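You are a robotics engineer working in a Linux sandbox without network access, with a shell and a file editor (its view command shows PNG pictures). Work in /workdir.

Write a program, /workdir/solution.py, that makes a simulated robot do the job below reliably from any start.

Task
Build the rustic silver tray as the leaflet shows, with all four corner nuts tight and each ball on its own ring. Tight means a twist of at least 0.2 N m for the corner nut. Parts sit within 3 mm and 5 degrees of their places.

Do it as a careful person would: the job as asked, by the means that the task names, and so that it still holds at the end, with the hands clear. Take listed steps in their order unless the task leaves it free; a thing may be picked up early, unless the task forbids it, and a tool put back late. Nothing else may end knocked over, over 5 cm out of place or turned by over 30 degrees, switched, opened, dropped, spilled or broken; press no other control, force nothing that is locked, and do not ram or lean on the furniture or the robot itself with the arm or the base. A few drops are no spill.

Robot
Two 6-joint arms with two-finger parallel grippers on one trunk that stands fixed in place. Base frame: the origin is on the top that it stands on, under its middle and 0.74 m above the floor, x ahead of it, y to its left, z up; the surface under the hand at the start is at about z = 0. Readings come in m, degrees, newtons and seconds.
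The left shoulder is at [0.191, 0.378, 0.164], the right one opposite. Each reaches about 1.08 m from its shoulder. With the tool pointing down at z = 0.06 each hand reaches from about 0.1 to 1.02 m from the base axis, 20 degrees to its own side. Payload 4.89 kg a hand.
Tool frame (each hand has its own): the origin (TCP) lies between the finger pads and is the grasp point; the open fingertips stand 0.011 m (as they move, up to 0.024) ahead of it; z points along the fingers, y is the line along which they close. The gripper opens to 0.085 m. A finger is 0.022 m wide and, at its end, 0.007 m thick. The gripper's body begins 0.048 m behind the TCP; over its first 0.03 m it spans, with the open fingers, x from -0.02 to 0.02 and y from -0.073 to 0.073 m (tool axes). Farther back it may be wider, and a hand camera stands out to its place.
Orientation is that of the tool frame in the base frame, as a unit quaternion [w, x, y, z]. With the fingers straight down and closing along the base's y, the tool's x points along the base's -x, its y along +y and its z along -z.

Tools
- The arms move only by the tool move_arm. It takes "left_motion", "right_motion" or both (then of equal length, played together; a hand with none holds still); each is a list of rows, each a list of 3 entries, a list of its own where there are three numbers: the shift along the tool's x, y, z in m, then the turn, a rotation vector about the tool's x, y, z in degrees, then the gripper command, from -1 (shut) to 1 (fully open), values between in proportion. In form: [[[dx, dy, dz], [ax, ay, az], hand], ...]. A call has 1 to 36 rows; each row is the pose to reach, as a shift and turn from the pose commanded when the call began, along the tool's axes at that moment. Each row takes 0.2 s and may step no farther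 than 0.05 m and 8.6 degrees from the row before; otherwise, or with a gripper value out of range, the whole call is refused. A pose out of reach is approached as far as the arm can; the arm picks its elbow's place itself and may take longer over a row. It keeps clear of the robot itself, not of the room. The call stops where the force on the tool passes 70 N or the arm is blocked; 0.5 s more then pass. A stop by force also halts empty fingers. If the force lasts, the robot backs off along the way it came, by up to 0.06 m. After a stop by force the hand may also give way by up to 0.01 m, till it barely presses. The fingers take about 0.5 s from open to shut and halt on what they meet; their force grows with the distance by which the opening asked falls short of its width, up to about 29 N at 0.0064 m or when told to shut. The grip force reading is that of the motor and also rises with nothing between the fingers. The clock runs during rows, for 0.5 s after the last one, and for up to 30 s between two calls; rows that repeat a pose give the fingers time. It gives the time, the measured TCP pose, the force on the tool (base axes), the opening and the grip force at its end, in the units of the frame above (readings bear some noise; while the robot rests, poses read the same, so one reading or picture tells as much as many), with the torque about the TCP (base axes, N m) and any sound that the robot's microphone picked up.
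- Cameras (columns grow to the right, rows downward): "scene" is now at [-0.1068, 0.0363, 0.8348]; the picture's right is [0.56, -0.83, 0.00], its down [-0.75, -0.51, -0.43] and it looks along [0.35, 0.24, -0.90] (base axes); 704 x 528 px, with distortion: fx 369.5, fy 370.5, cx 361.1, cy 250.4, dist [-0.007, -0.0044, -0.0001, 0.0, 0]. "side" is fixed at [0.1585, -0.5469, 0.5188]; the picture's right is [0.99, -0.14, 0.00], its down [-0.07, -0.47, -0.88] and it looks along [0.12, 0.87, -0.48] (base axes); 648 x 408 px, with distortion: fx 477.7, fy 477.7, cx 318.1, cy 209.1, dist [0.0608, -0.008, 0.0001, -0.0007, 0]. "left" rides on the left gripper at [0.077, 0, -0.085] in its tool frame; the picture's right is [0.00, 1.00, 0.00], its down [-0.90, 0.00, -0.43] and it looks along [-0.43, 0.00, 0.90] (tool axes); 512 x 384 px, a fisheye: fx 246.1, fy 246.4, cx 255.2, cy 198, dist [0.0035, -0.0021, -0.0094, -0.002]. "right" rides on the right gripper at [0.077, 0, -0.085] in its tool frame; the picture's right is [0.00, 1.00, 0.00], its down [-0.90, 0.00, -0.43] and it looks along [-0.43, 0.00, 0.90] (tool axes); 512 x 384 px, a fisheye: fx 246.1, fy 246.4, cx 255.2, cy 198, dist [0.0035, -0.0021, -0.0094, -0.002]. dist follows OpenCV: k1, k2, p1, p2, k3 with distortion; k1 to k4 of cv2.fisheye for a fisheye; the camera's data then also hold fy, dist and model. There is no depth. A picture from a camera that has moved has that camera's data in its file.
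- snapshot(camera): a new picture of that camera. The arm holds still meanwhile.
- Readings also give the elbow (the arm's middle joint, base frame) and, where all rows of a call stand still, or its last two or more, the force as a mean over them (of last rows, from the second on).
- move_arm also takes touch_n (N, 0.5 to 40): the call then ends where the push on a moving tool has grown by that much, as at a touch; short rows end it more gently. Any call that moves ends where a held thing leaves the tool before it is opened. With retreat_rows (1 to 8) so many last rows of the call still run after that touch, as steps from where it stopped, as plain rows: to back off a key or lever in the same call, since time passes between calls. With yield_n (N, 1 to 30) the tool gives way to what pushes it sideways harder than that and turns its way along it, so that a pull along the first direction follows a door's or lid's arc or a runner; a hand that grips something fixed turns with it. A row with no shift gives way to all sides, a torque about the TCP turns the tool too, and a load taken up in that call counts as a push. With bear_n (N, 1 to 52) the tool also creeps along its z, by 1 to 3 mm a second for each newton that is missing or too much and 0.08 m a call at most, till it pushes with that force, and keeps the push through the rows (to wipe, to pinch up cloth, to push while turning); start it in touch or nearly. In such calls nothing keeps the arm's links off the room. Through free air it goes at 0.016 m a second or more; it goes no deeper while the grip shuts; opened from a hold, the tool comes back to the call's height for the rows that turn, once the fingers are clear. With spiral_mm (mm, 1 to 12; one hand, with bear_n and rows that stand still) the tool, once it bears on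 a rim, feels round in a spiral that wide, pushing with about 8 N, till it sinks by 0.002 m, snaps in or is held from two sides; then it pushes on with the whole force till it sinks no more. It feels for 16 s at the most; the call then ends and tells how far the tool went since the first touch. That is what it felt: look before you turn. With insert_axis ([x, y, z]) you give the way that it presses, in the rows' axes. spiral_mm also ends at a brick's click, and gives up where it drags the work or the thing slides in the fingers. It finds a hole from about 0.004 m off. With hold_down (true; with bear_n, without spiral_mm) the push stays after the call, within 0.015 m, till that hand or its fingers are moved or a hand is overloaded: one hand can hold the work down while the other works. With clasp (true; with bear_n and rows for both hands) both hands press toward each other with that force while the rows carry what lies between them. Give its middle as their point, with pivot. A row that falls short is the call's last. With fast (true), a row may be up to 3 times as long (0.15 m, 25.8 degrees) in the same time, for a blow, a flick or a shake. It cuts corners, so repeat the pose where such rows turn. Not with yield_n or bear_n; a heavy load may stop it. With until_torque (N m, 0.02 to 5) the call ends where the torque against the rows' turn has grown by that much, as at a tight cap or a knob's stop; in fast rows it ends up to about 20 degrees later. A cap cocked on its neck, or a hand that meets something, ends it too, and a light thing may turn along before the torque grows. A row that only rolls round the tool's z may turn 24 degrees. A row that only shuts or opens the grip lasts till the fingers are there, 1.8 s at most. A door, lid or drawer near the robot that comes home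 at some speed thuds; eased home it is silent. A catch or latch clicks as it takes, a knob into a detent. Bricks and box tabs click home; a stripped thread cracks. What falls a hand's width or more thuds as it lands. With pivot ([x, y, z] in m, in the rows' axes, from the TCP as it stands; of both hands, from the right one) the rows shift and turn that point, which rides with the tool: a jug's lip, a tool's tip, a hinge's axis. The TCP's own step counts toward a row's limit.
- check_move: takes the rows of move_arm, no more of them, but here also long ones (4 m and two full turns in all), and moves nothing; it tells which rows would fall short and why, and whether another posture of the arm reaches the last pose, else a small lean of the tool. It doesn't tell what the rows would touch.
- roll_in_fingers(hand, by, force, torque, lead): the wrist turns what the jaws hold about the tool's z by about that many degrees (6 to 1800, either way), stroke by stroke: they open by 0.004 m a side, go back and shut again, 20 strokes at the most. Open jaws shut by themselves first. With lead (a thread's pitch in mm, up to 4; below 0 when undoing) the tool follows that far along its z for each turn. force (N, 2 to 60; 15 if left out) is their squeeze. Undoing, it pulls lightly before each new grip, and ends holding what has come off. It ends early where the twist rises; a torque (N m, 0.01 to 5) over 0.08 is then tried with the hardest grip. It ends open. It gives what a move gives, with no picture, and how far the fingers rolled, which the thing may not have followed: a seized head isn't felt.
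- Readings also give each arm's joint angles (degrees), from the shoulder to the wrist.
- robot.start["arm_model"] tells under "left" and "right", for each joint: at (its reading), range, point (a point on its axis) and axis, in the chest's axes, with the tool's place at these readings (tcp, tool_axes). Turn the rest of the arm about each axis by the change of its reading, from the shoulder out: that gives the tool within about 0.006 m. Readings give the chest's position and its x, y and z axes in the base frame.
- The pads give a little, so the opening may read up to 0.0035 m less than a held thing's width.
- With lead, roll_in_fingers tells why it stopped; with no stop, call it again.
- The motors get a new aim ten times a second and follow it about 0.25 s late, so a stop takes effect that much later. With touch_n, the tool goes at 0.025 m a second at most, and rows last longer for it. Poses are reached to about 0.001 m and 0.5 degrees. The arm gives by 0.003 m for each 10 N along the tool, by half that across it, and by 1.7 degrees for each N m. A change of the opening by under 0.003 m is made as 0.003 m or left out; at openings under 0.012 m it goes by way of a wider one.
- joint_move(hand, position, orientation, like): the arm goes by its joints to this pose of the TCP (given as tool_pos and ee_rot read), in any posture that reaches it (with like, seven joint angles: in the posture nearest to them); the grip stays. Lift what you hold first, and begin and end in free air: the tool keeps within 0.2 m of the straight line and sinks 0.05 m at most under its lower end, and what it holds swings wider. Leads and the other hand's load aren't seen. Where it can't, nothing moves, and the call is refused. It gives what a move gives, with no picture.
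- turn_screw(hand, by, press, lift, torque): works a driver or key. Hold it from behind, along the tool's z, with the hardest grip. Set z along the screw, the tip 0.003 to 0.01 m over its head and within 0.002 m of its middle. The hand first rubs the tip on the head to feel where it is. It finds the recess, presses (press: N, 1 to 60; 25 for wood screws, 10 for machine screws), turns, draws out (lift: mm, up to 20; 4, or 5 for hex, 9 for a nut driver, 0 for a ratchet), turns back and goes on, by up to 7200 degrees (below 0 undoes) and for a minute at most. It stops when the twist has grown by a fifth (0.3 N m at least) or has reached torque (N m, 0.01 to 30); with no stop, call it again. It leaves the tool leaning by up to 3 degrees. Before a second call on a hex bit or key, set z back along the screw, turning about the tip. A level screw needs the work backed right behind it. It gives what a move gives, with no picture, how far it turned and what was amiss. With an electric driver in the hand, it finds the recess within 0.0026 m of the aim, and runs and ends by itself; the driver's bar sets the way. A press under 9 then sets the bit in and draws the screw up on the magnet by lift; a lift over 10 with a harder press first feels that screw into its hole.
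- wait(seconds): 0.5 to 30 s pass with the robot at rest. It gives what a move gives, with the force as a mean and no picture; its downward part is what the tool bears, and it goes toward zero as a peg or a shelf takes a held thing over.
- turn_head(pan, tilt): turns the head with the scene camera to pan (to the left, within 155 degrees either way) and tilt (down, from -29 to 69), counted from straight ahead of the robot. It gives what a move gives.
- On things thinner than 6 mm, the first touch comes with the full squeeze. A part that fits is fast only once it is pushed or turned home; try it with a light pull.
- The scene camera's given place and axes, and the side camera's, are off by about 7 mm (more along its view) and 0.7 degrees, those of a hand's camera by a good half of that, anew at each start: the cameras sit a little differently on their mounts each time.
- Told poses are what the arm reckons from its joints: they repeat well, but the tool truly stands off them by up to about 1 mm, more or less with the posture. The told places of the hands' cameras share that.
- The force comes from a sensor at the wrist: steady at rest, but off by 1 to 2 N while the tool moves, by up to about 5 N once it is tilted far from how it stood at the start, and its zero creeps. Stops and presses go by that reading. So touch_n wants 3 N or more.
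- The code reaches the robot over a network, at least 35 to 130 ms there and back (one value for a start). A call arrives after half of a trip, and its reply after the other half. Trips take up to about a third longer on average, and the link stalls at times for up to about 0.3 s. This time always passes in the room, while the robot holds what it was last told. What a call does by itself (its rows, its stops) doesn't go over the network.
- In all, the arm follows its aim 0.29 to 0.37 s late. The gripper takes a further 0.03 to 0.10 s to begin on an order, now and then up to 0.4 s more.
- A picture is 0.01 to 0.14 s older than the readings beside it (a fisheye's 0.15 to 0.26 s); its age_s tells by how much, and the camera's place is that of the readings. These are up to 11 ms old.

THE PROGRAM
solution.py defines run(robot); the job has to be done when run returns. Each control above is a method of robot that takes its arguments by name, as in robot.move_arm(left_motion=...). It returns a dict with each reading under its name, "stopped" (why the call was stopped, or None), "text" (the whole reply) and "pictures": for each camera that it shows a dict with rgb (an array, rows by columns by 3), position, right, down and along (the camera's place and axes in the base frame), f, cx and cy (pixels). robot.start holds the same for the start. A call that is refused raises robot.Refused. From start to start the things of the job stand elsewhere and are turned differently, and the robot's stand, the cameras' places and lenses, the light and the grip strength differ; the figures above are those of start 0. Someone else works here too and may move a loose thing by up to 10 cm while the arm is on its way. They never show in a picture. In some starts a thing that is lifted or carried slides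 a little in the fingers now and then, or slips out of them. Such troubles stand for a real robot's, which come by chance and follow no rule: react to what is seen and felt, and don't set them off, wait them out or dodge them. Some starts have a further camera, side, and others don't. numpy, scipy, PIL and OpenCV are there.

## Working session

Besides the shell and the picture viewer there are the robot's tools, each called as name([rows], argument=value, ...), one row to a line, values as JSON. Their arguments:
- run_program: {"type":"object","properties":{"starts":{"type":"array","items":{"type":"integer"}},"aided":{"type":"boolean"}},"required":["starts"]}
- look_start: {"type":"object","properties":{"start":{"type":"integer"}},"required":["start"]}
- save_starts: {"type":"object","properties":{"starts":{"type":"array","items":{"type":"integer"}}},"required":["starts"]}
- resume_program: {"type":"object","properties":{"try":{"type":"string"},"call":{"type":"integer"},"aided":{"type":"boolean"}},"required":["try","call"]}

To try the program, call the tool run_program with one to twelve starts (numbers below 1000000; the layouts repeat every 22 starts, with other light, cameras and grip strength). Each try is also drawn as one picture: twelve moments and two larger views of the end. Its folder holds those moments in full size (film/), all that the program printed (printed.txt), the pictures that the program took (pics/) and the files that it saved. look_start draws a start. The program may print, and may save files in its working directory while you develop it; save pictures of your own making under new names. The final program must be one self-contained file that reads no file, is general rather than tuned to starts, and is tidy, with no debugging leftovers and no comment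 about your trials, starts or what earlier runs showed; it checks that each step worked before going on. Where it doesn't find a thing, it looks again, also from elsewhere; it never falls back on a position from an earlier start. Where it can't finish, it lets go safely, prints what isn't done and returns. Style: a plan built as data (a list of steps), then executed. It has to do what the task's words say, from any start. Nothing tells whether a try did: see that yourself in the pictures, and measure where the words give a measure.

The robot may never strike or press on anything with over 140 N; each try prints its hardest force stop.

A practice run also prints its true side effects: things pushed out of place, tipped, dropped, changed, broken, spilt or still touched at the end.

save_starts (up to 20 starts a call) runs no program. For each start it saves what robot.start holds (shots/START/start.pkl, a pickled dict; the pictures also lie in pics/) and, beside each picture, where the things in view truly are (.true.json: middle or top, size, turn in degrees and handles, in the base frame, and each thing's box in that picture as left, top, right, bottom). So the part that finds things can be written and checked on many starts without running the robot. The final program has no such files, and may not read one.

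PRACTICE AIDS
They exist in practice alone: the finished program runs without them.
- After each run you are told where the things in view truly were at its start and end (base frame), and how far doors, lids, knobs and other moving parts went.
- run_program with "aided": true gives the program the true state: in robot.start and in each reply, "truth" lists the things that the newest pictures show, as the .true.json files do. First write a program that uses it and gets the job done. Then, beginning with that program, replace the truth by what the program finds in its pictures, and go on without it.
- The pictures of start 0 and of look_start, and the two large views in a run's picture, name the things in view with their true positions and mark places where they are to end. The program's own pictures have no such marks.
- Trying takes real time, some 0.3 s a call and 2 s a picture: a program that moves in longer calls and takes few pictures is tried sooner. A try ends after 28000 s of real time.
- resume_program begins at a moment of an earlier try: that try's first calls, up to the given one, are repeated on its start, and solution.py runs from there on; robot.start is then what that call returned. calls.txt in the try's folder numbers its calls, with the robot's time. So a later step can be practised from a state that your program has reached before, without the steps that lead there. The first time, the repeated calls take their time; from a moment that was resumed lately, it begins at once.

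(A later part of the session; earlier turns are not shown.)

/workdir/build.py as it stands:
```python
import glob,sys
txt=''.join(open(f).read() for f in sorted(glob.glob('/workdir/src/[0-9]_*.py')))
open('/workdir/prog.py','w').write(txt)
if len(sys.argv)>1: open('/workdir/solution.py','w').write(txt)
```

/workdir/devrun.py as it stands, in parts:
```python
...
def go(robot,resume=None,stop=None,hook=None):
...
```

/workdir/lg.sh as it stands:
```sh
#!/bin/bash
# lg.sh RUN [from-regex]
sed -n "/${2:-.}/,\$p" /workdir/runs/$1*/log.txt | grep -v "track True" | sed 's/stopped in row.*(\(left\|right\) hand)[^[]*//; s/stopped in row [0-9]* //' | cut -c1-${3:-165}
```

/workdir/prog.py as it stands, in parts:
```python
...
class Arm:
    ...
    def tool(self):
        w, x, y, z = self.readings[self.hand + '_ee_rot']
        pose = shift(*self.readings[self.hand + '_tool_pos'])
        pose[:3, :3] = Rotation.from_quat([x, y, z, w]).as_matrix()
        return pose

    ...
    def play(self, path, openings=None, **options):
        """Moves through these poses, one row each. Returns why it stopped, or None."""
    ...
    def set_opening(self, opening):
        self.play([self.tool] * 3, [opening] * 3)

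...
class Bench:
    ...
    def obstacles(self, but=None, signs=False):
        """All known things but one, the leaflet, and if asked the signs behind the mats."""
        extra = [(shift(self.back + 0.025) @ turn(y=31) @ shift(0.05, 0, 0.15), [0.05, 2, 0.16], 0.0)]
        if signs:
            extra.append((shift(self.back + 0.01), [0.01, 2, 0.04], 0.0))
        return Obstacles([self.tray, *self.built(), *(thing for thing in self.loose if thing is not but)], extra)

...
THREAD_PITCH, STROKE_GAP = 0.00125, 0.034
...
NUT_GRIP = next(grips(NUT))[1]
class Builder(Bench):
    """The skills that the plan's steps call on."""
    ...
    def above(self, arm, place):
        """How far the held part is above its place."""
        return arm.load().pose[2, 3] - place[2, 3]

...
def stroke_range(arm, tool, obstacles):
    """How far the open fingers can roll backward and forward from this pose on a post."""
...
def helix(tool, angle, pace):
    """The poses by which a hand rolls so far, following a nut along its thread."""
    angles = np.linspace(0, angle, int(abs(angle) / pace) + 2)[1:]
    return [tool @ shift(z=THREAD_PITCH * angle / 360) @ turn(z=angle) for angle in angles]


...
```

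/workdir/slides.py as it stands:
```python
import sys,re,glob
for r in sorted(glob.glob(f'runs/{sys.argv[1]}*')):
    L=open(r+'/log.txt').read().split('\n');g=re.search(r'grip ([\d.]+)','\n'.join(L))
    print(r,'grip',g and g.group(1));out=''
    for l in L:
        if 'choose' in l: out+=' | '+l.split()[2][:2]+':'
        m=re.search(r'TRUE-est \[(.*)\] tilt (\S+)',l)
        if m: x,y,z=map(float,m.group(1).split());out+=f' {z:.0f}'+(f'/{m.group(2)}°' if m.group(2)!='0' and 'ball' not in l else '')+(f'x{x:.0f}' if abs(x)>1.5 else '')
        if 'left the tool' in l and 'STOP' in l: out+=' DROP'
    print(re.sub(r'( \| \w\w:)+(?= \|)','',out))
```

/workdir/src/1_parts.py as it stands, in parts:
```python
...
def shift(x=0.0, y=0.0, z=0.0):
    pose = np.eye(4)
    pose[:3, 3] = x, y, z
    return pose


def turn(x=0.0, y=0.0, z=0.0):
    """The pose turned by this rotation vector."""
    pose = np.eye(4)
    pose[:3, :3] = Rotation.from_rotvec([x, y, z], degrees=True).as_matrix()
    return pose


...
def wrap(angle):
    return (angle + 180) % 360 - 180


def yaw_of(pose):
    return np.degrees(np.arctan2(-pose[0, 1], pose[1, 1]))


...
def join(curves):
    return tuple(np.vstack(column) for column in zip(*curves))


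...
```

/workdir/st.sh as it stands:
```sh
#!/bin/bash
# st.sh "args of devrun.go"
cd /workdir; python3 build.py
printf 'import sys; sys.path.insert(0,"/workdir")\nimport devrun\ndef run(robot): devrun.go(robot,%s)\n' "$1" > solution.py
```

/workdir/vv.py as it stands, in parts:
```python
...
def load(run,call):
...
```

View /workdir/v/m1.png

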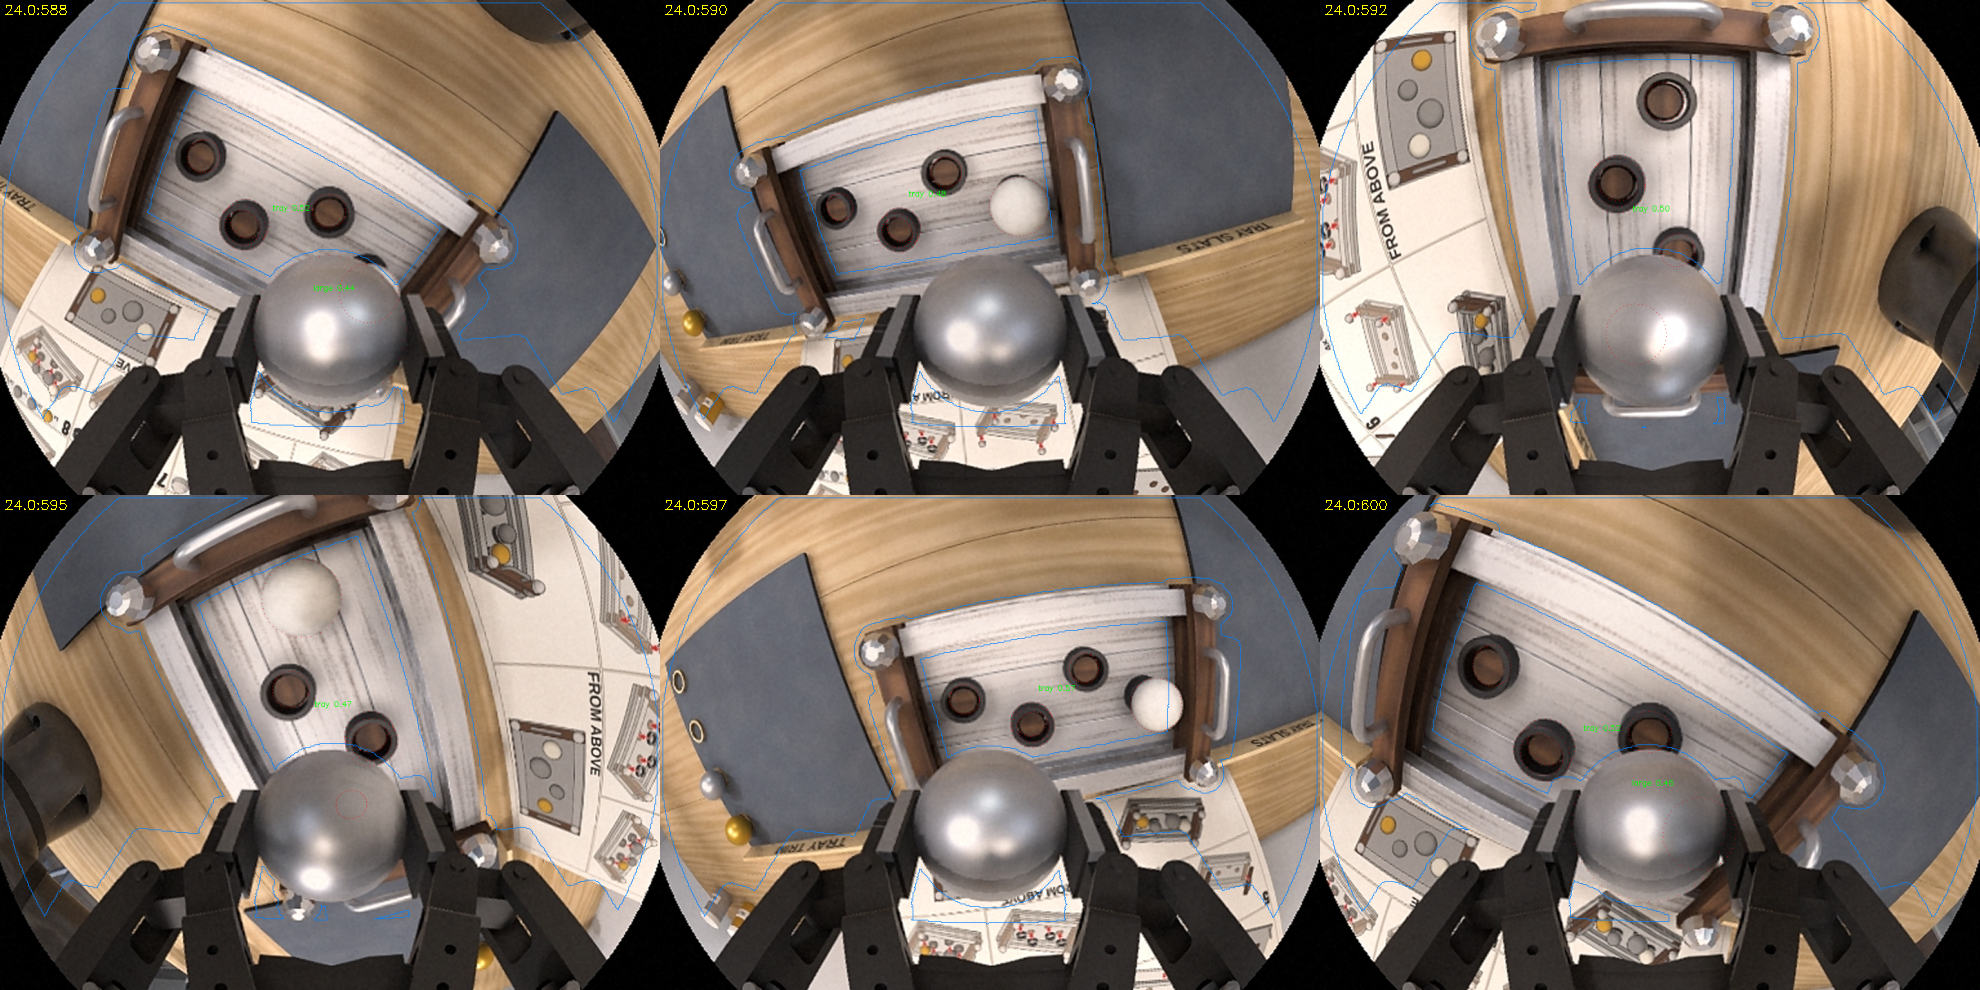

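```bash
cd /workdir && for d in runs/02[345]_start*; do echo $d $(grep -h -o "grip [0-9.]*" $d/log.txt | head -1) $(grep -c "== step" $d/log.txt) $(grep "== step" $d/log.txt | tail -1); done; python3 - <<'E'
import json
t=json.load(open('/workdir/shots/0/pics/000_right.true.json')) if False else None
import glob
f=glob.glob('/workdir/shots/*/pics/*.true.json')
for g in f:
    d=json.load(open(g))
    th=d['things'] if isinstance(d,dict) else d
    n=[x for x in th if 'nut' in x.get('name','')]
    if n: print(g,n[0],len(th), d.keys() if isinstance(d,dict) else '');break
E
tail -5 runs/024_start0/calls.txt; cat runs/024_start10/printed.txt | tail -20
```

```text
runs/023_start3 grip 30.8 13 [339] == step 12 cap nut 3 clock 708.8 real 472
runs/023_start7 grip 41.8 4 [101] == step 3 layer 1: long slat 2 clock 288.0 real 146
runs/024_start0 grip 29.2 20 [577] == step 19 large silver ball clock 1210.5 real 917
runs/024_start10 grip 25.7 18 [595] == step 17 ring 4 clock 1254.5 real 923
runs/024_start17 grip 19.8 8 [275] == step 7 layer 3: long slat 2 clock 650.4 real 406
runs/024_start3 grip 30.4 6 [139] == step 5 layer 2: short slat 2 clock 331.8 real 219
runs/024_start7 grip 41.2 14 [407] == step 13 cap nut 4 clock 979.0 real 706
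runs/024_start8 grip 39.5 20 [624] == step 19 large silver ball clock 1313.3 real 955
runs/025_start17
runs/025_start22
runs/025_start23
runs/025_start25
runs/025_start26
runs/025_start3
runs/025_start39
runs/025_start61
679 1475.7 s move_arm
680 1480.1 s move_arm
681 1482.7 s move_arm
682 1484.2 s move_arm
683 1486.2 s move_arm
624 ring 4: the tray is not in sight
746 ring 4: the ring is never where it was last seen
812 ring 4: the ring is never where it was last seen
954 ring 4: the ring is never where it was last seen
FAILED at 17 ring 4
real 1316grep: runs/025_start17/log.txt: No such file or directory
grep: runs/025_start17/log.txt: No such file or directory
grep: runs/025_start17/log.txt: No such file or directory
grep: runs/025_start22/log.txt: No such file or directory
grep: runs/025_start22/log.txt: No such file or directory
grep: runs/025_start22/log.txt: No such file or directory
grep: runs/025_start23/log.txt: No such file or directory
grep: runs/025_start23/log.txt: No such file or directory
grep: runs/025_start23/log.txt: No such file or directory
grep: runs/025_start25/log.txt: No such file or directory
grep: runs/025_start25/log.txt: No such file or directory
grep: runs/025_start25/log.txt: No such file or directory
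grep: runs/025_start26/log.txt: No such file or directory
grep: runs/025_start26/log.txt: No such file or directory
grep: runs/025_start26/log.txt: No such file or directory
grep: runs/025_start3/log.txt: No such file or directory
grep: runs/025_start3/log.txt: No such file or directory
grep: runs/025_start3/log.txt: No such file or directory
grep: runs/025_start39/log.txt: No such file or directory
grep: runs/025_start39/log.txt: No such file or directory
grep: runs/025_start39/log.txt: No such file or directory
grep: runs/025_start61/log.txt: No such file or directory
grep: runs/025_start61/log.txt: No such file or directory
grep: runs/025_start61/log.txt: No such file or directory
```

```bash
cd /workdir && grep -h "== step" runs/024_start17/log.txt runs/024_start7/log.txt runs/024_start10/log.txt| cut -c1-60; sed -n '/step 10/,/step 11/p' runs/024_start10/log.txt | cut -c1-170; ls shots/0 shots/0/pics 2>/dev/null| head; ls pics | head -5
```

```text
[0] == step 0 find the parts clock 0.0 real 0
[38] == step 1 lay the floor within reach clock 118.7 real 1
[48] == step 2 layer 1: long slat 1 clock 170.9 real 149
[70] == step 3 layer 1: long slat 2 clock 217.6 real 173
[134] == step 4 layer 2: short slat 1 clock 358.8 real 257
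[171] == step 5 layer 2: short slat 2 clock 440.0 real 305
[253] == step 6 layer 3: long slat 1 clock 600.4 real 386
[275] == step 7 layer 3: long slat 2 clock 650.4 real 406
[0] == step 0 find the parts clock 0.0 real 0
[38] == step 1 lay the floor within reach clock 122.1 real 1
[51] == step 2 layer 1: long slat 1 clock 194.1 real 161
[72] == step 3 layer 1: long slat 2 clock 250.8 real 186
[90] == step 4 layer 2: short slat 1 clock 287.1 real 204
[108] == step 5 layer 2: short slat 2 clock 322.7 real 222
[127] == step 6 layer 3: long slat 1 clock 362.1 real 241
[146] == step 7 layer 3: long slat 2 clock 401.2 real 260
[166] == step 8 layer 4: handle 1 clock 444.1 real 282
[184] == step 9 layer 4: handle 2 clock 475.4 real 302
[202] == step 10 cap nut 1 clock 508.8 real 323
[269] == step 11 cap nut 2 clock 657.9 real 466
[333] == step 12 cap nut 3 clock 801.4 real 576
[407] == step 13 cap nut 4 clock 979.0 real 706
[0] == step 0 find the parts clock 0.0 real 0
[40] == step 1 lay the floor within reach clock 124.1 real 1
[50] == step 2 layer 1: long slat 1 clock 166.9 real 133
[68] == step 3 layer 1: long slat 2 clock 202.9 real 152
[92] == step 4 layer 2: short slat 1 clock 250.8 real 178
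[110] == step 5 layer 2: short slat 2 clock 286.5 real 196
[136] == step 6 layer 3: long slat 1 clock 340.6 real 228
[158] == step 7 layer 3: long slat 2 clock 384.6 real 251
[183] == step 8 layer 4: handle 1 clock 432.8 real 276
[206] == step 9 layer 4: handle 2 clock 475.9 real 302
[224] == step 10 cap nut 1 clock 510.2 real 325
[299] == step 11 cap nut 2 clock 665.7 real 480
[365] == step 12 cap nut 3 clock 809.6 real 592
[439] == step 13 cap nut 4 clock 957.9 real 710
[526] == step 14 ring 1 clock 1134.7 real 847
[547] == step 15 ring 2 clock 1171.6 real 867
[570] == step 16 ring 3 clock 1211.1 real 894
[595] == step 17 ring 4 clock 1254.5 real 923
[224] == step 10 cap nut 1 clock 510.2 real 325
[224] choose cap nut right cost 3.65 (354.7,-517.6,7.4 y-0.00 t0.0) tool (354.7,-517.6,34.9 y-0.00 t0.0) -> (509.6,-214.2,88.0 y57.49 t0.0)
[228]   examine True (355.2,-517.4,8.3 y-0.00 t0.0) 0.59
[233]   held [-0.14  0.73 27.18 -0.   -0.   -0.  ] 0.54 gap 0.0267 
[235]   held [-0.14  0.73 27.18 -0.   -0.   -0.  ] 0.54 gap 0.0267 
[235]   track True 1 (363.3,-209.1,-0.1 y-32.70 t0.0) 0.93
[238]   held [-0.14  0.73 27.18 -0.    0.   -0.  ] 0.54 gap 0.0267 
[238]   track True 2 (363.1,-209.1,0.3 y-32.71 t0.0) 0.91
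[238]   misfit 0.38 line_up 0.54 [ 0.36  0.12 16.88 -0.16 -0.3   0.45]
[239]   touch (509.8,-214.4,94.7 y57.80 t0.3) dz 10.5
[239]   pressed True 7.5 misfit 0.52
[283]   torque stop 0.14 stopped in row 5 (right hand): the torque grew by the amount [0.11, -0.06, 0.01] [0.01, 0.04, -0.17]
[286]   twist [0.02, 0.06, 0.09]
[287]   twist [0.02, 0.06, 0.17]
[288]   twist [-0.01, 0.11, 0.24]
[289]   twist [-0.12, 0.1, 0.14]
[290]   twist [0.03, 0.1, 0.2]
[291]   twist [0.04, 0.13, 0.14]
[292]   twist [0.04, 0.06, 0.08]
[293]   twist [-0.05, 0.02, 0.03]
[294]   twist [-0.01, 0.03, 0.15]
[295]   twist [-0.02, -0.01, 0.19]
[296]   twist [-0.07, 0.04, 0.12]
[296]   screwed held z 60.8 grip 25.7 F[-0.2 -1.1  2.7] M[-0.07  0.04  0.12] gap 0.0267
[299]   track True 1 (363.0,-208.9,-0.2 y-33.23 t0.0) 0.92
[299]   misfit 0.87 confirm 0.54 [-0.74  0.44  0.    0.    0.    0.  ]
[299] ## done: cap nut 1
[299] == step 11 cap nut 2 clock 665.7 real 480
shots/0:
pics
start.pkl

shots/0/pics:
000_left.json
000_left.png
000_left.true.json
000_right.json
000_right.png
```

```bash
cd /workdir && cat > exp1.py <<'E'
import devrun
from devrun import *
def snug(self,arm,place):
    rise = self.above(arm, place)
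    seated = self.tray.pose @ place @ NUT_GRIP
    first, last = stroke_range(arm, seated, self.obstacles())
    seated = shift(*arm.load().pose[:2, 3], arm.tool[2, 3] - rise) @ shift(*-seated[:3, 3]) @ seated @ turn(z=first)
    arm.go(shift(z=rise) @ seated)
    turned = 0
    def regrip(off=0):
        start = shift(z=max(0.0, rise - THREAD_PITCH * turned / 360)) @ seated@turn(z=off)
        back = helix(arm.tool, wrap(yaw_of(arm.tool) - yaw_of(start) + 90) - 90, 23)
        arm.play([arm.tool, *back, start, start, start], [STROKE_GAP] * (len(back) + 3) + [0.0])
    while not arm.play(helix(arm.tool, last - first, 23), until_torque=0.08):
        turned += last - first
        regrip()
    print('turned',turned,first,last,'call',RB[0].n)
    return regrip
def sweep(arm,angle,pace,zero):
    out=[];y0=yaw_of(arm.tool)
    for pose in helix(arm.tool,angle,pace):
        arm.play([pose]);out.append('%.0f:%.2f'%(wrap(y0-yaw_of(arm.tool)),arm.torque-zero))
    print(' '.join(out),'grip',arm.readings[arm.hand+'_gripper_force'])
def screw(self,arm,place):
    regrip=snug(self,arm,place)
    arm.set_opening(STROKE_GAP);zero=arm.torque;regrip(20)
    pickle.dump(self,open('state99.pkl','wb'));print('state99 call',RB[0].n)
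    sweep(arm,45,3,zero)
    sweep(arm,-60,3,zero)
    sweep(arm,60,3,zero)
Builder.screw=screw
E
python3 build.py; printf 'import sys; sys.path.insert(0,"/workdir")\nimport exp1,devrun\ndef run(robot): devrun.go(robot,resume=("024_start7",10),stop=11)\n' > solution.py; ./lg.sh 024_start17 "step 3" 130 | head -60
```

```text
[70] == step 3 layer 1: long slat 2 clock 217.6 real 173
[70] choose long slat left cost 1.48 (316.5,668.4,9.7 y0.01 t0.0) tool (286.5,668.4,37.5 y0.01 t0.0) -> (453.9,318.3,39.8 y88.81 t
[74]   examine True (317.4,668.6,9.1 y0.03 t1.9) 0.91
[79]   held [-29.55   1.13  27.74  -0.    -0.     0.22] 0.96 gap 0.0218 TRUE-est [-0.1 -0.8  1.5] tilt 0
[81]   held [-29.55   1.13  27.74  -0.    -0.     0.22] 0.96 gap 0.0218 TRUE-est [-0.3 -1.8  4.4] tilt 3
[82]   STOP 
[82] ## layer 1: long slat 2: the left arm did not get to [0.46 0.32 0.1 ]: 
[86]   note [('long slat', '(454.9,349.0,12.2 y-90.34 t0.8)', np.float64(0.77))]
[87] choose long slat left cost 3.06 (316.6,576.7,9.4 y0.10 t0.1) tool (286.6,576.7,37.2 y0.10 t0.1) -> (454.7,380.2,39.4 y-90.73 
[91]   examine True (317.2,576.7,8.9 y0.11 t1.3) 0.92
[96]   held [-30.54   0.96  27.2    0.     0.    -0.07] 0.93 gap 0.0218 TRUE-est [-0.2 -1.1  0.6] tilt 0
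[98]   misfit 2.42 inspect 0.59 [ 2.26  0.   -1.96 -0.    2.93 -0.  ]
[98]   held [-28.28   0.95  29.16  -0.    -2.93  -0.07] 0.59 gap 0.0218 TRUE-est [-2.7 -1.  -1.1] tilt 1
[100]   held [-28.28   0.95  29.16  -0.    -2.93  -0.07] 0.59 gap 0.0218 TRUE-est [-2.6 -0.8 -1.5] tilt 3
[100]   misfit 0.25 line_up 0.59 [-0.24  0.06 65.06  0.17  0.17  0.  ]
[101]   touch (454.4,376.5,98.3 y-90.64 t2.4) dz 4.8
[102]   bear held z 52.5 grip 19.4 F[ 0.  -0.1  0. ] M[ 0.03 -0.04 -0.03] gap 0.0218
[103]   touch (454.8,376.6,51.8 y-90.64 t2.4) dz 11.5
[104]   bear held z 21.3 grip 19.9 F[-0.1  0.1  3.7] M[-0.06  0.03 -0.02] gap 0.0218
[105]   touch (454.5,376.2,51.5 y-90.64 t2.4) dz 11.2
[106]   bear held z 21.1 grip 19.8 F[-0.3  0.4  3.9] M[-0.1   0.03  0.  ] gap 0.0218
[107]   touch (454.2,376.2,50.7 y-90.64 t2.5) dz 10.4
[107]   slip_on False held z 20.3 grip 19.8 F[ 0.1 -0.4  0.1] M[ 0.06  0.01 -0.01] gap 0.0218
[110]   held [-28.28   0.95  29.16  -0.    -2.93  -0.07] 0.59 gap 0.0218 TRUE-est [-2.8 -0.6 -4.1] tilt 1
[112]   held [-28.28   0.95  29.16  -0.    -2.93  -0.07] 0.59 gap 0.0218 TRUE-est [-2.8 -0.7 -3.8] tilt 1
[112]   misfit 0.31 line_up 0.59 [ 0.21  0.22 64.79  0.09 -0.07 -0.01]
[113]   touch (453.5,375.6,96.4 y-90.65 t2.8) dz 2.8
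[114]   bear held z 46.5 grip 19.3 F[ 0.  -0.2  0.2] M[ 0.04  0.01 -0.02] gap 0.0218
[115]   touch (453.5,375.3,50.5 y-90.65 t2.8) dz 10.0
[116]   bear held z 19.9 grip 19.6 F[-0.1 -0.3  3.9] M[ 0.03  0.04 -0.03] gap 0.0218
[117]   touch (453.5,375.3,49.8 y-90.65 t2.8) dz 9.3
[118]   bear held z 19.0 grip 19.8 F[0.5 0.3 2.9] M[ 0.1  -0.02 -0.17] gap 0.0218
[119]   touch (453.4,375.4,49.5 y-90.65 t2.8) dz 9.0
[119]   slip_on False held z 19.0 grip 20.1 F[0.4 0.1 0.6] M[-0.07  0.   -0.01] gap 0.0218
[122]   held [-28.28   0.95  29.16  -0.    -2.93  -0.07] 0.59 gap 0.0218 TRUE-est [-2.9 -0.6 -5.4] tilt 0
[125]   held [-28.28   0.95  29.16  -0.    -2.93  -0.07] 0.59 gap 0.0218 TRUE-est [-3.4 -0.6 -5.3] tilt 0
[125]   misfit 0.36 line_up 0.59 [ 0.33 -0.01 65.28 -0.07 -0.07  0.05]
[126]   touch (452.3,373.5,96.0 y-90.65 t2.9) dz 2.4
[127]   bear held z 48.4 grip 20.1 F[ 0.  -0.1  0. ] M[ 0.01  0.   -0.01] gap 0.0218
[128]   touch (452.3,373.1,49.2 y-90.65 t2.9) dz 8.6
[129]   bear held z 18.4 grip 19.8 F[-0.3  0.4  4.2] M[-0.03  0.03 -0.02] gap 0.0218
[130]   touch (452.2,373.1,48.7 y-90.57 t3.0) dz 8.1
[131]   bear held z 17.9 grip 20.2 F[-0.1 -0.4  4. ] M[0.06 0.04 0.  ] gap 0.0218
[132]   touch (452.2,373.6,47.6 y-90.57 t3.0) dz 7.0
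[132]   slip_on True held z 17.0 grip 19.7 F[0.3 0.1 0.2] M[-0.03  0.06 -0.01] gap 0.0218
[134] ## done: layer 1: long slat 2
[134] == step 4 layer 2: short slat 1 clock 358.8 real 257
[134] choose short slat left cost 0.93 (301.8,714.8,8.7 y0.15 t0.1) tool (301.8,714.8,36.5 y0.15 t0.1) -> (378.8,472.1,51.4 y179.4
[138]   examine True (302.1,714.7,7.7 y0.19 t0.5) 0.91
[143]   held [-0.39  1.66 27.87 -0.    0.   -0.02] 0.88 gap 0.0218 TRUE-est [-0.5 -1.4 -0.8] tilt 0
[145]   misfit 2.54 inspect 0.15 [ 2.53  0.    0.   -0.    0.94 -0.  ]
[145]   held [-0.39  1.66 27.87  0.    0.   -0.02] 0.88 gap 0.0218 TRUE-est [-0.6 -1.3  2.3] tilt 1
[147]   held [-0.39  1.66 27.87  0.    0.   -0.02] 0.88 gap 0.0218 TRUE-est [ 0.  -1.3  2.4] tilt 1
[147]   misfit 0.56 line_up 0.88 [-0.42  0.07 52.17  0.12 -0.11  0.23]
[148]   touch (378.5,471.1,100.2 y179.66 t0.1) dz 9.3
[149]   bear held z 53.1 grip 20.1 F[-0.1  0.2 -0.1] M[-0.04  0.   -0.01] gap 0.0218
[150]   touch (378.7,471.7,60.5 y179.31 t0.3) dz 10.6
[151]   bear held z 32.5 grip 19.4 F[-1.1  0.5  3.8] M[0.04 0.03 0.  ] gap 0.0218
[152]   touch (378.5,471.4,60.1 y179.31 t0.3) dz 10.2
[153]   bear held z 32.1 grip 20.0 F[-0.2 -1.   3.5] M[0.11 0.07 0.01] gap 0.0218
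```

resume_program(try="024_start7", call=202)

```text
start 7: the program ran to its end; ended at 727 s after 128 calls; force stops 0; side effects: none; picture: runs/026_start7/film.png
truly, at the start (base frame, m): plank floor middle [0.247, 0.333, 0.035], turned -91.0 degrees; long slat middle [0.268, 0.53, 0.014], turned 0.0 degrees; long slat middle [0.268, 0.576, 0.014], turned 0.0 degrees; long slat middle [0.268, 0.622, 0.014], turned 0.0 degrees; long slat middle [0.268, 0.668, 0.014], turned 0.0 degrees; short slat middle [0.253, 0.714, 0.014], turned 0.0 degrees; short slat middle [0.315, 0.779, 0.014], turned 17.0 degrees; tray handle middle [0.253, 0.132, 0.03], turned 0.0 degrees; tray handle middle [0.253, 0.082, 0.03], turned 0.0 degrees; ball ring middle [0.185, 0.039, 0.016], turned 92.0 degrees; white plastered ball middle [0.158, -0.093, 0.033], turned -90.0 degrees; ball ring middle [0.2, -0.028, 0.016], turned 105.0 degrees; large silver ball middle [0.231, -0.093, 0.039], turned -90.0 degrees; ball ring middle [0.322, -0.029, 0.016], turned -90.0 degrees; small silver ball middle [0.304, -0.093, 0.029], turned -90.0 degrees; ball ring middle [0.395, -0.029, 0.016], turned -90.0 degrees
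truly, at the end (base frame, m): plank floor middle [0.34, 0.318, 0.035], turned -90.0 degrees; long slat middle [0.265, 0.318, 0.018], turned -90.0 degrees; long slat middle [0.265, 0.319, 0.042], turned -90.0 degrees; long slat middle [0.414, 0.317, 0.042], turned -90.0 degrees; long slat middle [0.414, 0.317, 0.018], turned 90.0 degrees; short slat middle [0.34, 0.442, 0.03], turned 180.0 degrees; short slat middle [0.339, 0.193, 0.03], turned 0.0 degrees; tray handle middle [0.339, 0.193, 0.07], turned 0.0 degrees; tray handle middle [0.34, 0.443, 0.07], turned 180.0 degrees; ball ring middle [0.185, 0.039, 0.016], turned 92.0 degrees; white plastered ball middle [0.158, -0.093, 0.033], turned -90.0 degrees; ball ring middle [0.2, -0.028, 0.016], turned 105.0 degrees; large silver ball middle [0.231, -0.093, 0.039], turned -90.0 degrees; ball ring middle [0.322, -0.029, 0.016], turned -90.0 degrees; small silver ball middle [0.304, -0.093, 0.029], turned -90.0 degrees; ball ring middle [0.395, -0.029, 0.016], turned -90.0 degrees
turned 2100 -50 50 call 267
state99 call 269
2:0.12 6:0.14 8:0.19 11:0.23 14:0.23 17:0.28 20:0.34 22:0.34 25:0.39 28:0.41 31:0.45 34:0.37 37:0.29 39:0.21 43:0.21 45:0.06 grip 41.1
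-2:-0.28 -6:-0.29 -8:-0.25 -12:-0.23 -14:-0.18 -17:-0.18 -20:-0.07 -23:-0.10 -26:-0.12 -29:-0.12 -31:-0.09 -34:-0.07 -37:-0.08 -40:-0.05 -43:-0.07 -46:-0.06 -49:-0.06 -51:-0.04 -54:-0.03 -57:-0.04 -60:-0.07 grip 41.9
2:0.02 6:0.04 8:0.03 11:0.03 14:0.05 17:0.05 20:0.03 23:0.07 26:0.08 29:0.07 31:0.10 34:0.08 37:0.09 40:0.12 43:0.15 45:0.18 49:0.19 51:0.22 54:0.25 57:0.28 60:0.31 grip 41.8
real 192
```

```bash
cd /workdir && ./st.sh 'resume=("024_start17",3),stop=10'
```

```text
(no output)
```

resume_program(try="024_start17", call=70, aided=true)

```text
start 17: the program ran to its end; ended at 474 s after 121 calls; force stops 0; side effects: none; picture: runs/027_start17/film.png
truly, at the start (base frame, m): plank floor middle [0.312, 0.328, 0.035], turned -92.0 degrees; long slat middle [0.318, 0.53, 0.014], turned 0.0 degrees; long slat middle [0.318, 0.576, 0.014], turned 0.0 degrees; long slat middle [0.318, 0.622, 0.014], turned 0.0 degrees; long slat middle [0.318, 0.668, 0.014], turned 0.0 degrees; short slat middle [0.303, 0.714, 0.014], turned 0.0 degrees; short slat middle [0.356, 0.801, 0.012], turned 150.0 degrees; tray handle middle [0.303, 0.132, 0.03], turned 0.0 degrees; tray handle middle [0.303, 0.082, 0.03], turned 0.0 degrees; ball ring middle [0.226, -0.029, 0.016], turned -90.0 degrees; white plastered ball middle [0.208, -0.093, 0.033], turned -90.0 degrees; ball ring middle [0.299, -0.029, 0.016], turned -90.0 degrees; large silver ball middle [0.281, -0.093, 0.039], turned -90.0 degrees; ball ring middle [0.372, -0.029, 0.016], turned -90.0 degrees; small silver ball middle [0.354, -0.093, 0.029], turned -90.0 degrees; ball ring middle [0.434, -0.006, 0.016], turned 165.0 degrees
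truly, at the end (base frame, m): plank floor middle [0.379, 0.351, 0.035], turned -90.0 degrees; long slat middle [0.356, 0.502, 0.029], turned -1.0 degrees; long slat middle [0.303, 0.55, 0.014], turned -2.0 degrees; long slat middle [0.305, 0.352, 0.018], turned 90.0 degrees; long slat middle [0.454, 0.351, 0.018], turned 90.0 degrees; short slat middle [0.303, 0.714, 0.014], turned 0.0 degrees; short slat middle [0.356, 0.801, 0.012], turned 150.0 degrees; tray handle middle [0.303, 0.132, 0.03], turned 0.0 degrees; tray handle middle [0.303, 0.082, 0.03], turned 0.0 degrees; ball ring middle [0.226, -0.029, 0.016], turned -90.0 degrees; white plastered ball middle [0.208, -0.093, 0.033], turned -90.0 degrees; ball ring middle [0.299, -0.029, 0.016], turned -90.0 degrees; large silver ball middle [0.281, -0.093, 0.039], turned -90.0 degrees; ball ring middle [0.372, -0.029, 0.016], turned -90.0 degrees; small silver ball middle [0.354, -0.093, 0.029], turned -90.0 degrees; ball ring middle [0.434, -0.006, 0.016], turned 165.0 degrees
92 layer 1: long slat 2: the long slat slipped out of the fingers
156 layer 1: long slat 2: the long slat does not go over the posts
172 layer 1: long slat 2: the left arm did not get to [0.45 0.32 0.17]: stopped in row 6 (left hand): the held thing left the tool; the commanded pose is now the measured one
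186 layer 1: long slat 2: the left arm did not get to [0.29 0.58 0.11]: stopped in row 5 (left hand): the held thing left the tool; the commanded pose is now the measured one
FAILED at 3 layer 1: long slat 2
real 132
```

```bash
cd /workdir && ./lg.sh 027_start17 "step 3" 140 | grep -v "bear\|touch"
```

```text
[70] == step 3 layer 1: long slat 2 clock 217.6 real 0
[70] choose long slat left cost 1.48 (316.5,668.4,9.7 y0.01 t0.0) tool (286.5,668.4,37.5 y0.01 t0.0) -> (453.9,318.3,39.8 y88.81 t0.0)
[74]   examine True (317.6,668.6,9.6 y0.03 t1.7) 0.90
[79]   held [-30.     0.96  27.61   0.     0.     0.07] 0.95 gap 0.0218 TRUE-est [-0.2 -0.7  1.2] tilt 0
[81]   held [-30.     0.96  27.61   0.    -0.     0.07] 0.95 gap 0.0218 TRUE-est [ 0.3 -1.5  4.8] tilt 3
[83]   misfit 1.22 inspect 0.63 [-1.19 -0.    0.34 -0.   -0.89 -0.  ]
[83]   held [-30.     0.96  27.61   0.     0.     0.07] 0.95 gap 0.0218 TRUE-est [ 0.1 -0.6  5.1] tilt 3
[83]   misfit 0.25 line_up 0.95 [-0.12  0.08 65.18  0.16 -0.16  0.07]
[85]   STOP 
[90]   slip_on False held z 19.8 grip 10.3 F[-0.4  0.2  1. ] M[ 0.   -0.05 -0.02] gap 0.0
[92] ## layer 1: long slat 2: the long slat slipped out of the fingers
[95]   note [('long slat', '(454.9,350.5,12.2 y-90.31 t1.0)', np.float64(0.74))]
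[96] choose long slat left cost 3.07 (316.6,576.7,9.4 y0.10 t0.1) tool (286.6,576.7,37.2 y0.10 t0.1) -> (454.7,380.0,39.7 y-90.78 t0.0)
[100]   examine True (317.2,576.6,8.7 y0.11 t1.6) 0.91
[106]   held [-30.67   0.93  27.1    0.    -0.     0.26] 0.94 gap 0.0218 TRUE-est [-0.3 -1.   0.8] tilt 0
[108]   misfit 3.32 inspect 0.44 [ 3.03  0.   -1.98 -0.    4.07  0.  ]
[108]   held [-30.67   0.93  27.1    0.    -0.     0.26] 0.94 gap 0.0218 TRUE-est [-0.5 -1.2  0.4] tilt 1
[113]   misfit 3.31 inspect 0.38 [ 3.02  0.   -2.4   0.    4.2   0.  ]
[113]   held [-30.67   0.93  27.1    0.    -0.     0.26] 0.94 gap 0.0218 TRUE-est [ 0.  -0.6  0.3] tilt 1
[113]   misfit 0.49 line_up 0.94 [-0.05  0.46 64.64  0.25 -0.4   0.02]
[120]   slip_on False held z 23.7 grip 20.2 F[ 0.4 -0.2  0.4] M[ 0.11  0.   -0.05] gap 0.0218
[123]   misfit 4.50 inspect 0.40 [ 4.04 -0.   -2.56 -0.    5.08 -0.  ]
[123]   held [-26.64   0.95  29.66   0.01  -5.08   0.26] 0.40 gap 0.0218 TRUE-est [-5.1 -0.2 -2.7] tilt 1
[127]   held [-26.64   0.95  29.66   0.01  -5.08   0.26] 0.40 gap 0.0218 TRUE-est [-5.2 -0.6 -3.4] tilt 4
[127]   misfit 0.31 line_up 0.40 [ 0.18 -0.12 65.58 -0.15 -0.11 -0.06]
[131]   slip_on False held z 64.9 grip 20.0 F[0.2 0.2 3.6] M[ 0.02  0.11 -0.03] gap 0.0218
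[134]   misfit 1.53 inspect 0.50 [-1.31  0.   -1.94  0.    3.51  0.  ]
[134]   held [-28.11   0.94  31.47   0.02  -8.59   0.26] 0.50 gap 0.0218 TRUE-est [-4.5 -0.6 -8. ] tilt 0
[137]   held [-28.11   0.94  31.47   0.02  -8.59   0.26] 0.50 gap 0.0218 TRUE-est [-4.1 -0.2 -7.7] tilt 3
[137]   misfit 0.89 line_up 0.50 [-0.07  0.48 65.15 -0.13 -0.17 -0.19]
[142]   held [-28.11   0.94  31.47   0.02  -8.59   0.26] 0.50 gap 0.0218 TRUE-est [-3.9 -1.3 -7.7] tilt 3
[142]   misfit 0.78 line_up 0.50 [-0.15 -0.51 65.03  0.19 -0.01 -0.12]
[146]   slip_on False held z 60.9 grip 19.5 F[0.2 0.5 3.8] M[-0.09  0.08  0.08] gap 0.0218
[149]   held [-28.11   0.94  31.47   0.02  -8.59   0.26] 0.50 gap 0.0218 TRUE-est [-4.4 -0.5 -6.2] tilt 3
[154]   held [-28.11   0.94  31.47   0.02  -8.59   0.26] 0.50 gap 0.0218 TRUE-est [-4.2 -1.1 -6.1] tilt 3
[154]   misfit 1.49 line_up 0.50 [-0.13  0.67 64.96  0.12 -0.25 -0.37]
[156]   misfit 1.53 inspect 0.47 [ 1.48  0.   -1.94  0.    1.59 -0.  ]
[156]   held [-28.11   0.94  31.47   0.02  -8.59   0.26] 0.50 gap 0.0218 TRUE-est [-3.6 -1.1 -6.4] tilt 3
[156]   misfit 0.55 line_up 0.50 [ 0.11 -0.31 65.56 -0.08  0.23  0.1 ]
[156] ## layer 1: long slat 2: the long slat does not go over the posts
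[162] choose long slat left cost 5.10 (316.5,530.9,9.9 y0.11 t0.3) tool (346.6,530.9,37.4 y-179.89 t0.3) -> (453.9,322.4,39.3 y90.11 t0.0)
[166]   examine True (317.7,531.4,9.0 y0.03 t2.1) 0.90
[171]   held [-30.27  -0.76  28.57  -0.     0.    -0.25] 0.96 gap 0.0218 TRUE-est [0.7 0.8 1.2] tilt 0
[172]   STOP 
[172] ## layer 1: long slat 2: the left arm did not get to [0.45 0.32 0.17]: 
[175]   note [('long slat', '(321.5,576.9,9.3 y0.33 t0.0)', np.float64(0.85))]
[177]   note [('long slat', '(321.9,576.7,10.1 y0.18 t0.6)', np.float64(0.87)), ('long slat', '(359.9,503.3,14.6 y0.02 t0.3)', np.float64(0.
[178] choose long slat left cost 4.73 (321.9,576.7,10.1 y0.18 t0.6) tool (291.6,576.6,37.5 y0.18 t0.6) -> (453.7,382.4,39.3 y-89.89 t0.0)
[182]   examine True (322.1,577.5,9.0 y0.35 t1.1) 0.90
[186]   STOP 
[186] ## layer 1: long slat 2: the left arm did not get to [0.29 0.58 0.11]: 
[190]   note [('long slat', '(302.1,551.0,9.6 y-1.72 t0.3)', np.float64(0.86)), ('long slat', '(373.6,501.8,8.1 y-0.80 t0.1)', np.float64(0.
```

View /workdir/runs/027_start17/film.png

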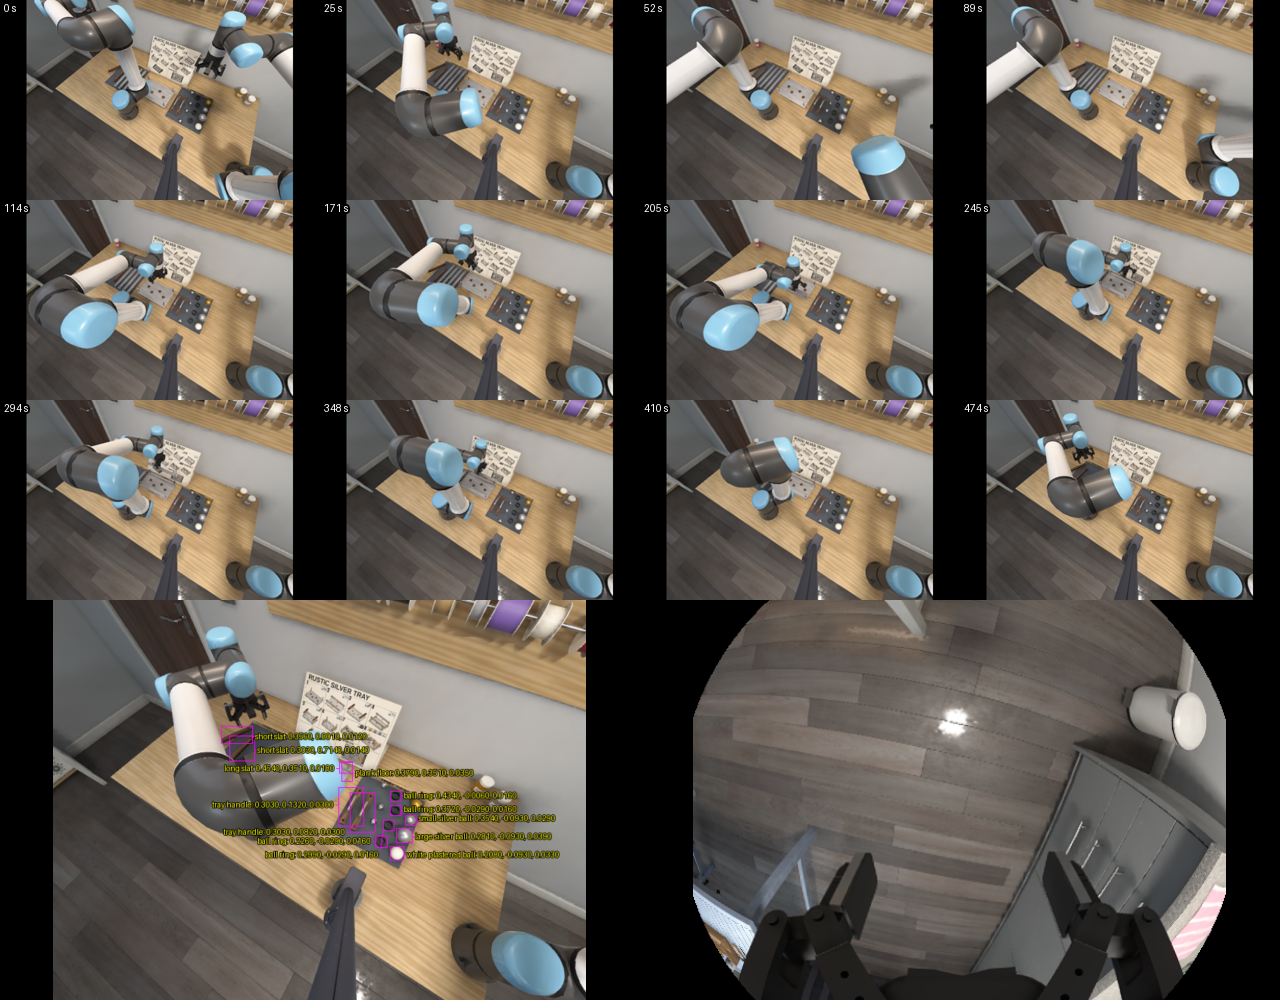

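```bash
cd /workdir && cat runs/025_start17/solution.py | head -50; for s in 17 22 23 25 26 3 39 61; do echo "== $s"; cut -c1-150 runs/025_start$s/printed.txt | head -24; done
```

```text
import sys; sys.path.insert(0,"/workdir")
from prog import *
def run(robot):
    b=Builder(robot)
    def things(r):
        t=r.get('truth');return t['things'] if isinstance(t,dict) else t
    fl=[t for t in things(robot.start) if 'floor' in t['name']][0]
    A=fl['centre'][1]>0;a=b.arms[0 if A else 1];b.use(a)
    y0=.62 if A else .07
    out=[]
    def see():
        r=robot.snapshot(camera=a.hand);return things(r),r
    for rep in range(4):
        a.opening=.036
        a.travel(shift(.33,y0,.2)@DOWN)
        T=[t for t in see()[0] if t['name']=='long slat' and t['tilt']<2 and t['centre'][2]<.016]
        if not T: break
        t=min(T,key=lambda t:abs(t['centre'][1]-y0))
        off=[.03,0][rep%2]
        tool=shift(*t['centre'][:2],.008)@turn(z=(t['yaw']+90)%180-90+180)@shift(off,0,.003+finger_reach(.022))@turn(x=180)
        a.travel(shift(z=.03)@tool);a.lower(tool);a.set_opening(0)
        s=f"g{a.readings[a.hand+'_gripper_force']:.0f} off{off}:"
        def m(tag):
            T,r=see();t=min([t for t in T if t['name']=='long slat'],key=lambda t:np.linalg.norm(t['centre']-a.tool[:3,3]))
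            d=apply(inverse(a.tool),t['centre'])*1e3
            return f" {tag}{d[2]-21.7:.0f}"+(f"/{t['tilt']}" if t['tilt'] else '')+(f'x{d[0]+off*1e3:.0f}' if abs(d[0]+off*1e3)>1.5 else '')
        try:
            a.go(shift(z=.08)@tool);s+=m('L')
            for k in range(2): robot.wait(seconds=5);s+=m('w')
            for k in range(3):
                a.go(shift(z=.2)@tool);s+=m('u');a.go(shift(z=.08)@tool);s+=m('d')
            for k in range(2):
                a.go(shift(0,-.12 if A else .12,.08)@tool);a.go(shift(z=.08)@tool);s+=m('s')
            a.go(shift(z=.02)@tool);a.lower(tool)
        except Trouble as e: s+=' DROP '+str(e)[-110:-70]
        a.set_opening(.036);a.go(a.raised(a.tool,.15))
        out.append(s)
    open('out.txt','w').write('\n'.join(out)+'\n')
== 17
== 22
== 23
== 25
== 26
== 3
== 39
== 61
```

```bash
cd /workdir && for s in 17 22 23 25 26 3 39 61; do echo "== $s"; cut -c1-150 runs/025_start$s/out.txt; done; python3 slides.py 024 | cut -c1-220 | head -60
```

```text
== 17
g20 off0.03: L1 w1 w1 u0 d1 u1 d1 u1 d0 s1 s1
g20 off0: L1 w1 w1 u-0 d0 u1 d0 u0 d1 s1 s1
g20 off0.03: L0 w0 w0 u0 d0 u-0 d1 u-0 d-0 s-0 s0
g20 off0: L-1/1 w-1/1 w-1/1 u-0 d-1 u-1 d3 u2 d2 s2 s2
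== 22
g41 off0.03: L-0/1 w-0/1 w-0/1 u-1/1 d-1 u-1 d-1 u-1 d-1 s-1 s-1
g41 off0: L3 w3 w3 u2 d3 u2 d3 u2 d2 s3 s3
g40 off0.03: L1 w1 w1 u-0 d0 u0 d0 u-0 d-0 s1 s0
g41 off0: L1 w1 w1 u0 d0 u-0 d0/1 u0 d-0 s0 s-0
== 23
g36 off0.03: DROP 0.116]: stopped in row 6 (left hand): th
g36 off0: L1 w1 w1 u2 d1 u2 d2 u1 d2 s2 s1
g36 off0.03: L2 w2 w2 u2 d2 u2 d3 u3 d2 s3 s3
g36 off0: L2 w2 w2 u2 d2 u2 d1 u2 d2 s2 s1
== 25
g35 off0.03: L-0 w-0 w-0 u0 d-0 u-0 d0 u-0 d-0 s0/1 s-0
g34 off0: L0 w0 w0 u-0 d0 u1 d1 u1 d0 s0 s1
g35 off0.03: L-1 w-1 w-1 u0 d-0 u0 d-1 u-0 d-1 s-0 s-1
g34 off0: L-0/1 w-0/1 w-0/1 u-1/1 d-0/1 u0/1 d0 u0/1 d-0 s0 s-0
== 26
g32 off0.03: L-0 w-0 w-0 u0 d0 u-0 d1 u1 d0 s1 s-0
g32 off0: L0 w0 w0 u-1 d-0 u-0 d0 u0 d0 s-0 s-0
g32 off0.03: L-1 w-1 w-1 u-1 d-0 u-0 d-1 u-1 d-0 s-1 s0
g32 off0: L0 w0 w0 u-1 d-0 u-0 d1 u1 d2 s2 s2
== 3
g31 off0.03: L-0 w-0 w-0 u-1 d-1/1 u-0 d-1 u-1 d-1 s-1 s-0/1
g30 off0: L-0 w-0 w-0 u0/1 d-0 u0 d0 u-0 d0 s0 s0
g31 off0.03: L0 w0 w0 u0 d0 u0 d0/1 u0 d-0 s-0 s0
g31 off0: L0 w0 w0 u-0 d-0 u-1 d-0 u-0 d0 s-0 s-0
== 39
g44 off0.03: L-0 w-0 w-0 u1 d-0 u-0 d-1 u-0 d0/1 s0 s0
g44 off0: L-0 w-0 w-0 u-0 d0 u-0 d-0 u-1 d-1 s-1 s-0
g44 off0.03: L1 w1 w1 u1/1 d1 u0 d1 u1 d0 s-0 s1
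g44 off0: L1 w1 w1 u1 d1/1 u1/1 d0 u1/1 d0/1 s0 s0/1
== 61
g21 off0.03: L-1 w-1 w-1 u0 d-1 u-0 d-1 u-0 d-1 s-0 s0
g22 off0: L-0x2 w-0x2 w-0x2 u0 d-0 u-0x2 d0 u0x2 d-0 s0 s0
g22 off0.03: L-0 w-0 w-0 u-0 d-0 u0 d0 u-0 d0 s-0 s0
g22 off0: L-1 w-1 w-1 u-0 d-0 u-0 d-0 u0 d-0 s0 s0
runs/024_start0 grip 29.2
 | lo: 1 1/1° 1/1° | lo: 1 1/1° 1/1° | sh: 1 2 1 | sh: 1 2/1° 1/1° 1/1° 2/1° | lo: 1 2/1° 2/2° 1/1° | lo: 1 0/1°x2 0/1°x2 | ha: 1 1 1 1 | ha: 1 1 1 | ri: 1 2 1 | ri: 1 1/1° 1 | ri: -1x2 -0x2 0/1°x2 | ri: 1 1/1° 0 | wh: 0
runs/024_start10 grip 25.7
 | lo: 0 1/1° -0/1° | lo: 1 1/1° 1/1° 1/1° | sh: 1 1/1° 1/1° | sh: 1/28° 2/14° 2/14° | lo: 0 0/1° 1/1° | lo: 1 1 1 2 | ha: 1 1 1 0 | ha: 2 2 1 | ri: -0 -1/1° -1/1° | ri: 0/1° 1 -0 | ri: 1 1 1 | ri: 0/1° 0/1° 0 | ri:
runs/024_start17 grip 19.8
 | lo: 2 6/5° 6/5° | lo: 2 4/3° DROP | lo: 1 -1/1°x-3 -2/3°x-3 -4/1°x-3 -4/1°x-3 -5x-3 -5x-3 | sh: -1 2/1° 2/1° 0/4° 0/4° -0/4° | sh: 0/6° DROP | sh: DROP | sh: 1 1 0 -2/4° -2/4° | lo: 2 1 1
runs/024_start3 grip 30.4
 | lo: 0 1/1° 0 | lo: 1 3/2° 3/1° | sh: DROP | sh: 0 -0 -0
runs/024_start7 grip 41.2
 | lo: 1 1 2 | lo: 1 1 1 | sh: 1 1/1° 2/1° | sh: 1 1/1° 1/1° | lo: 2 2/1° 2 | lo: 1 1 1 | ha: 1 1/1° 1/1° | ha: 0 0 1/1° | ca:
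runs/024_start8 grip 39.5
 | lo: 1 1 1 | lo: 1 2/1° 3/1° 3/1° | sh: 1 0 0 | sh: 1 1/1° 0/1° | lo: 1 0 0 | lo: 0 0 -0 0 | ha: -0 1 0 | ha: 0 0 0 | ri: 0 -3x3 -2x4 | ri: -1 -0 -0 | ri: -0x2 -0/1°x2 -1 | ri: -1x2 -2 -0/2° | wh: 1/1° 1/1° -5/1°x3 -5/
```

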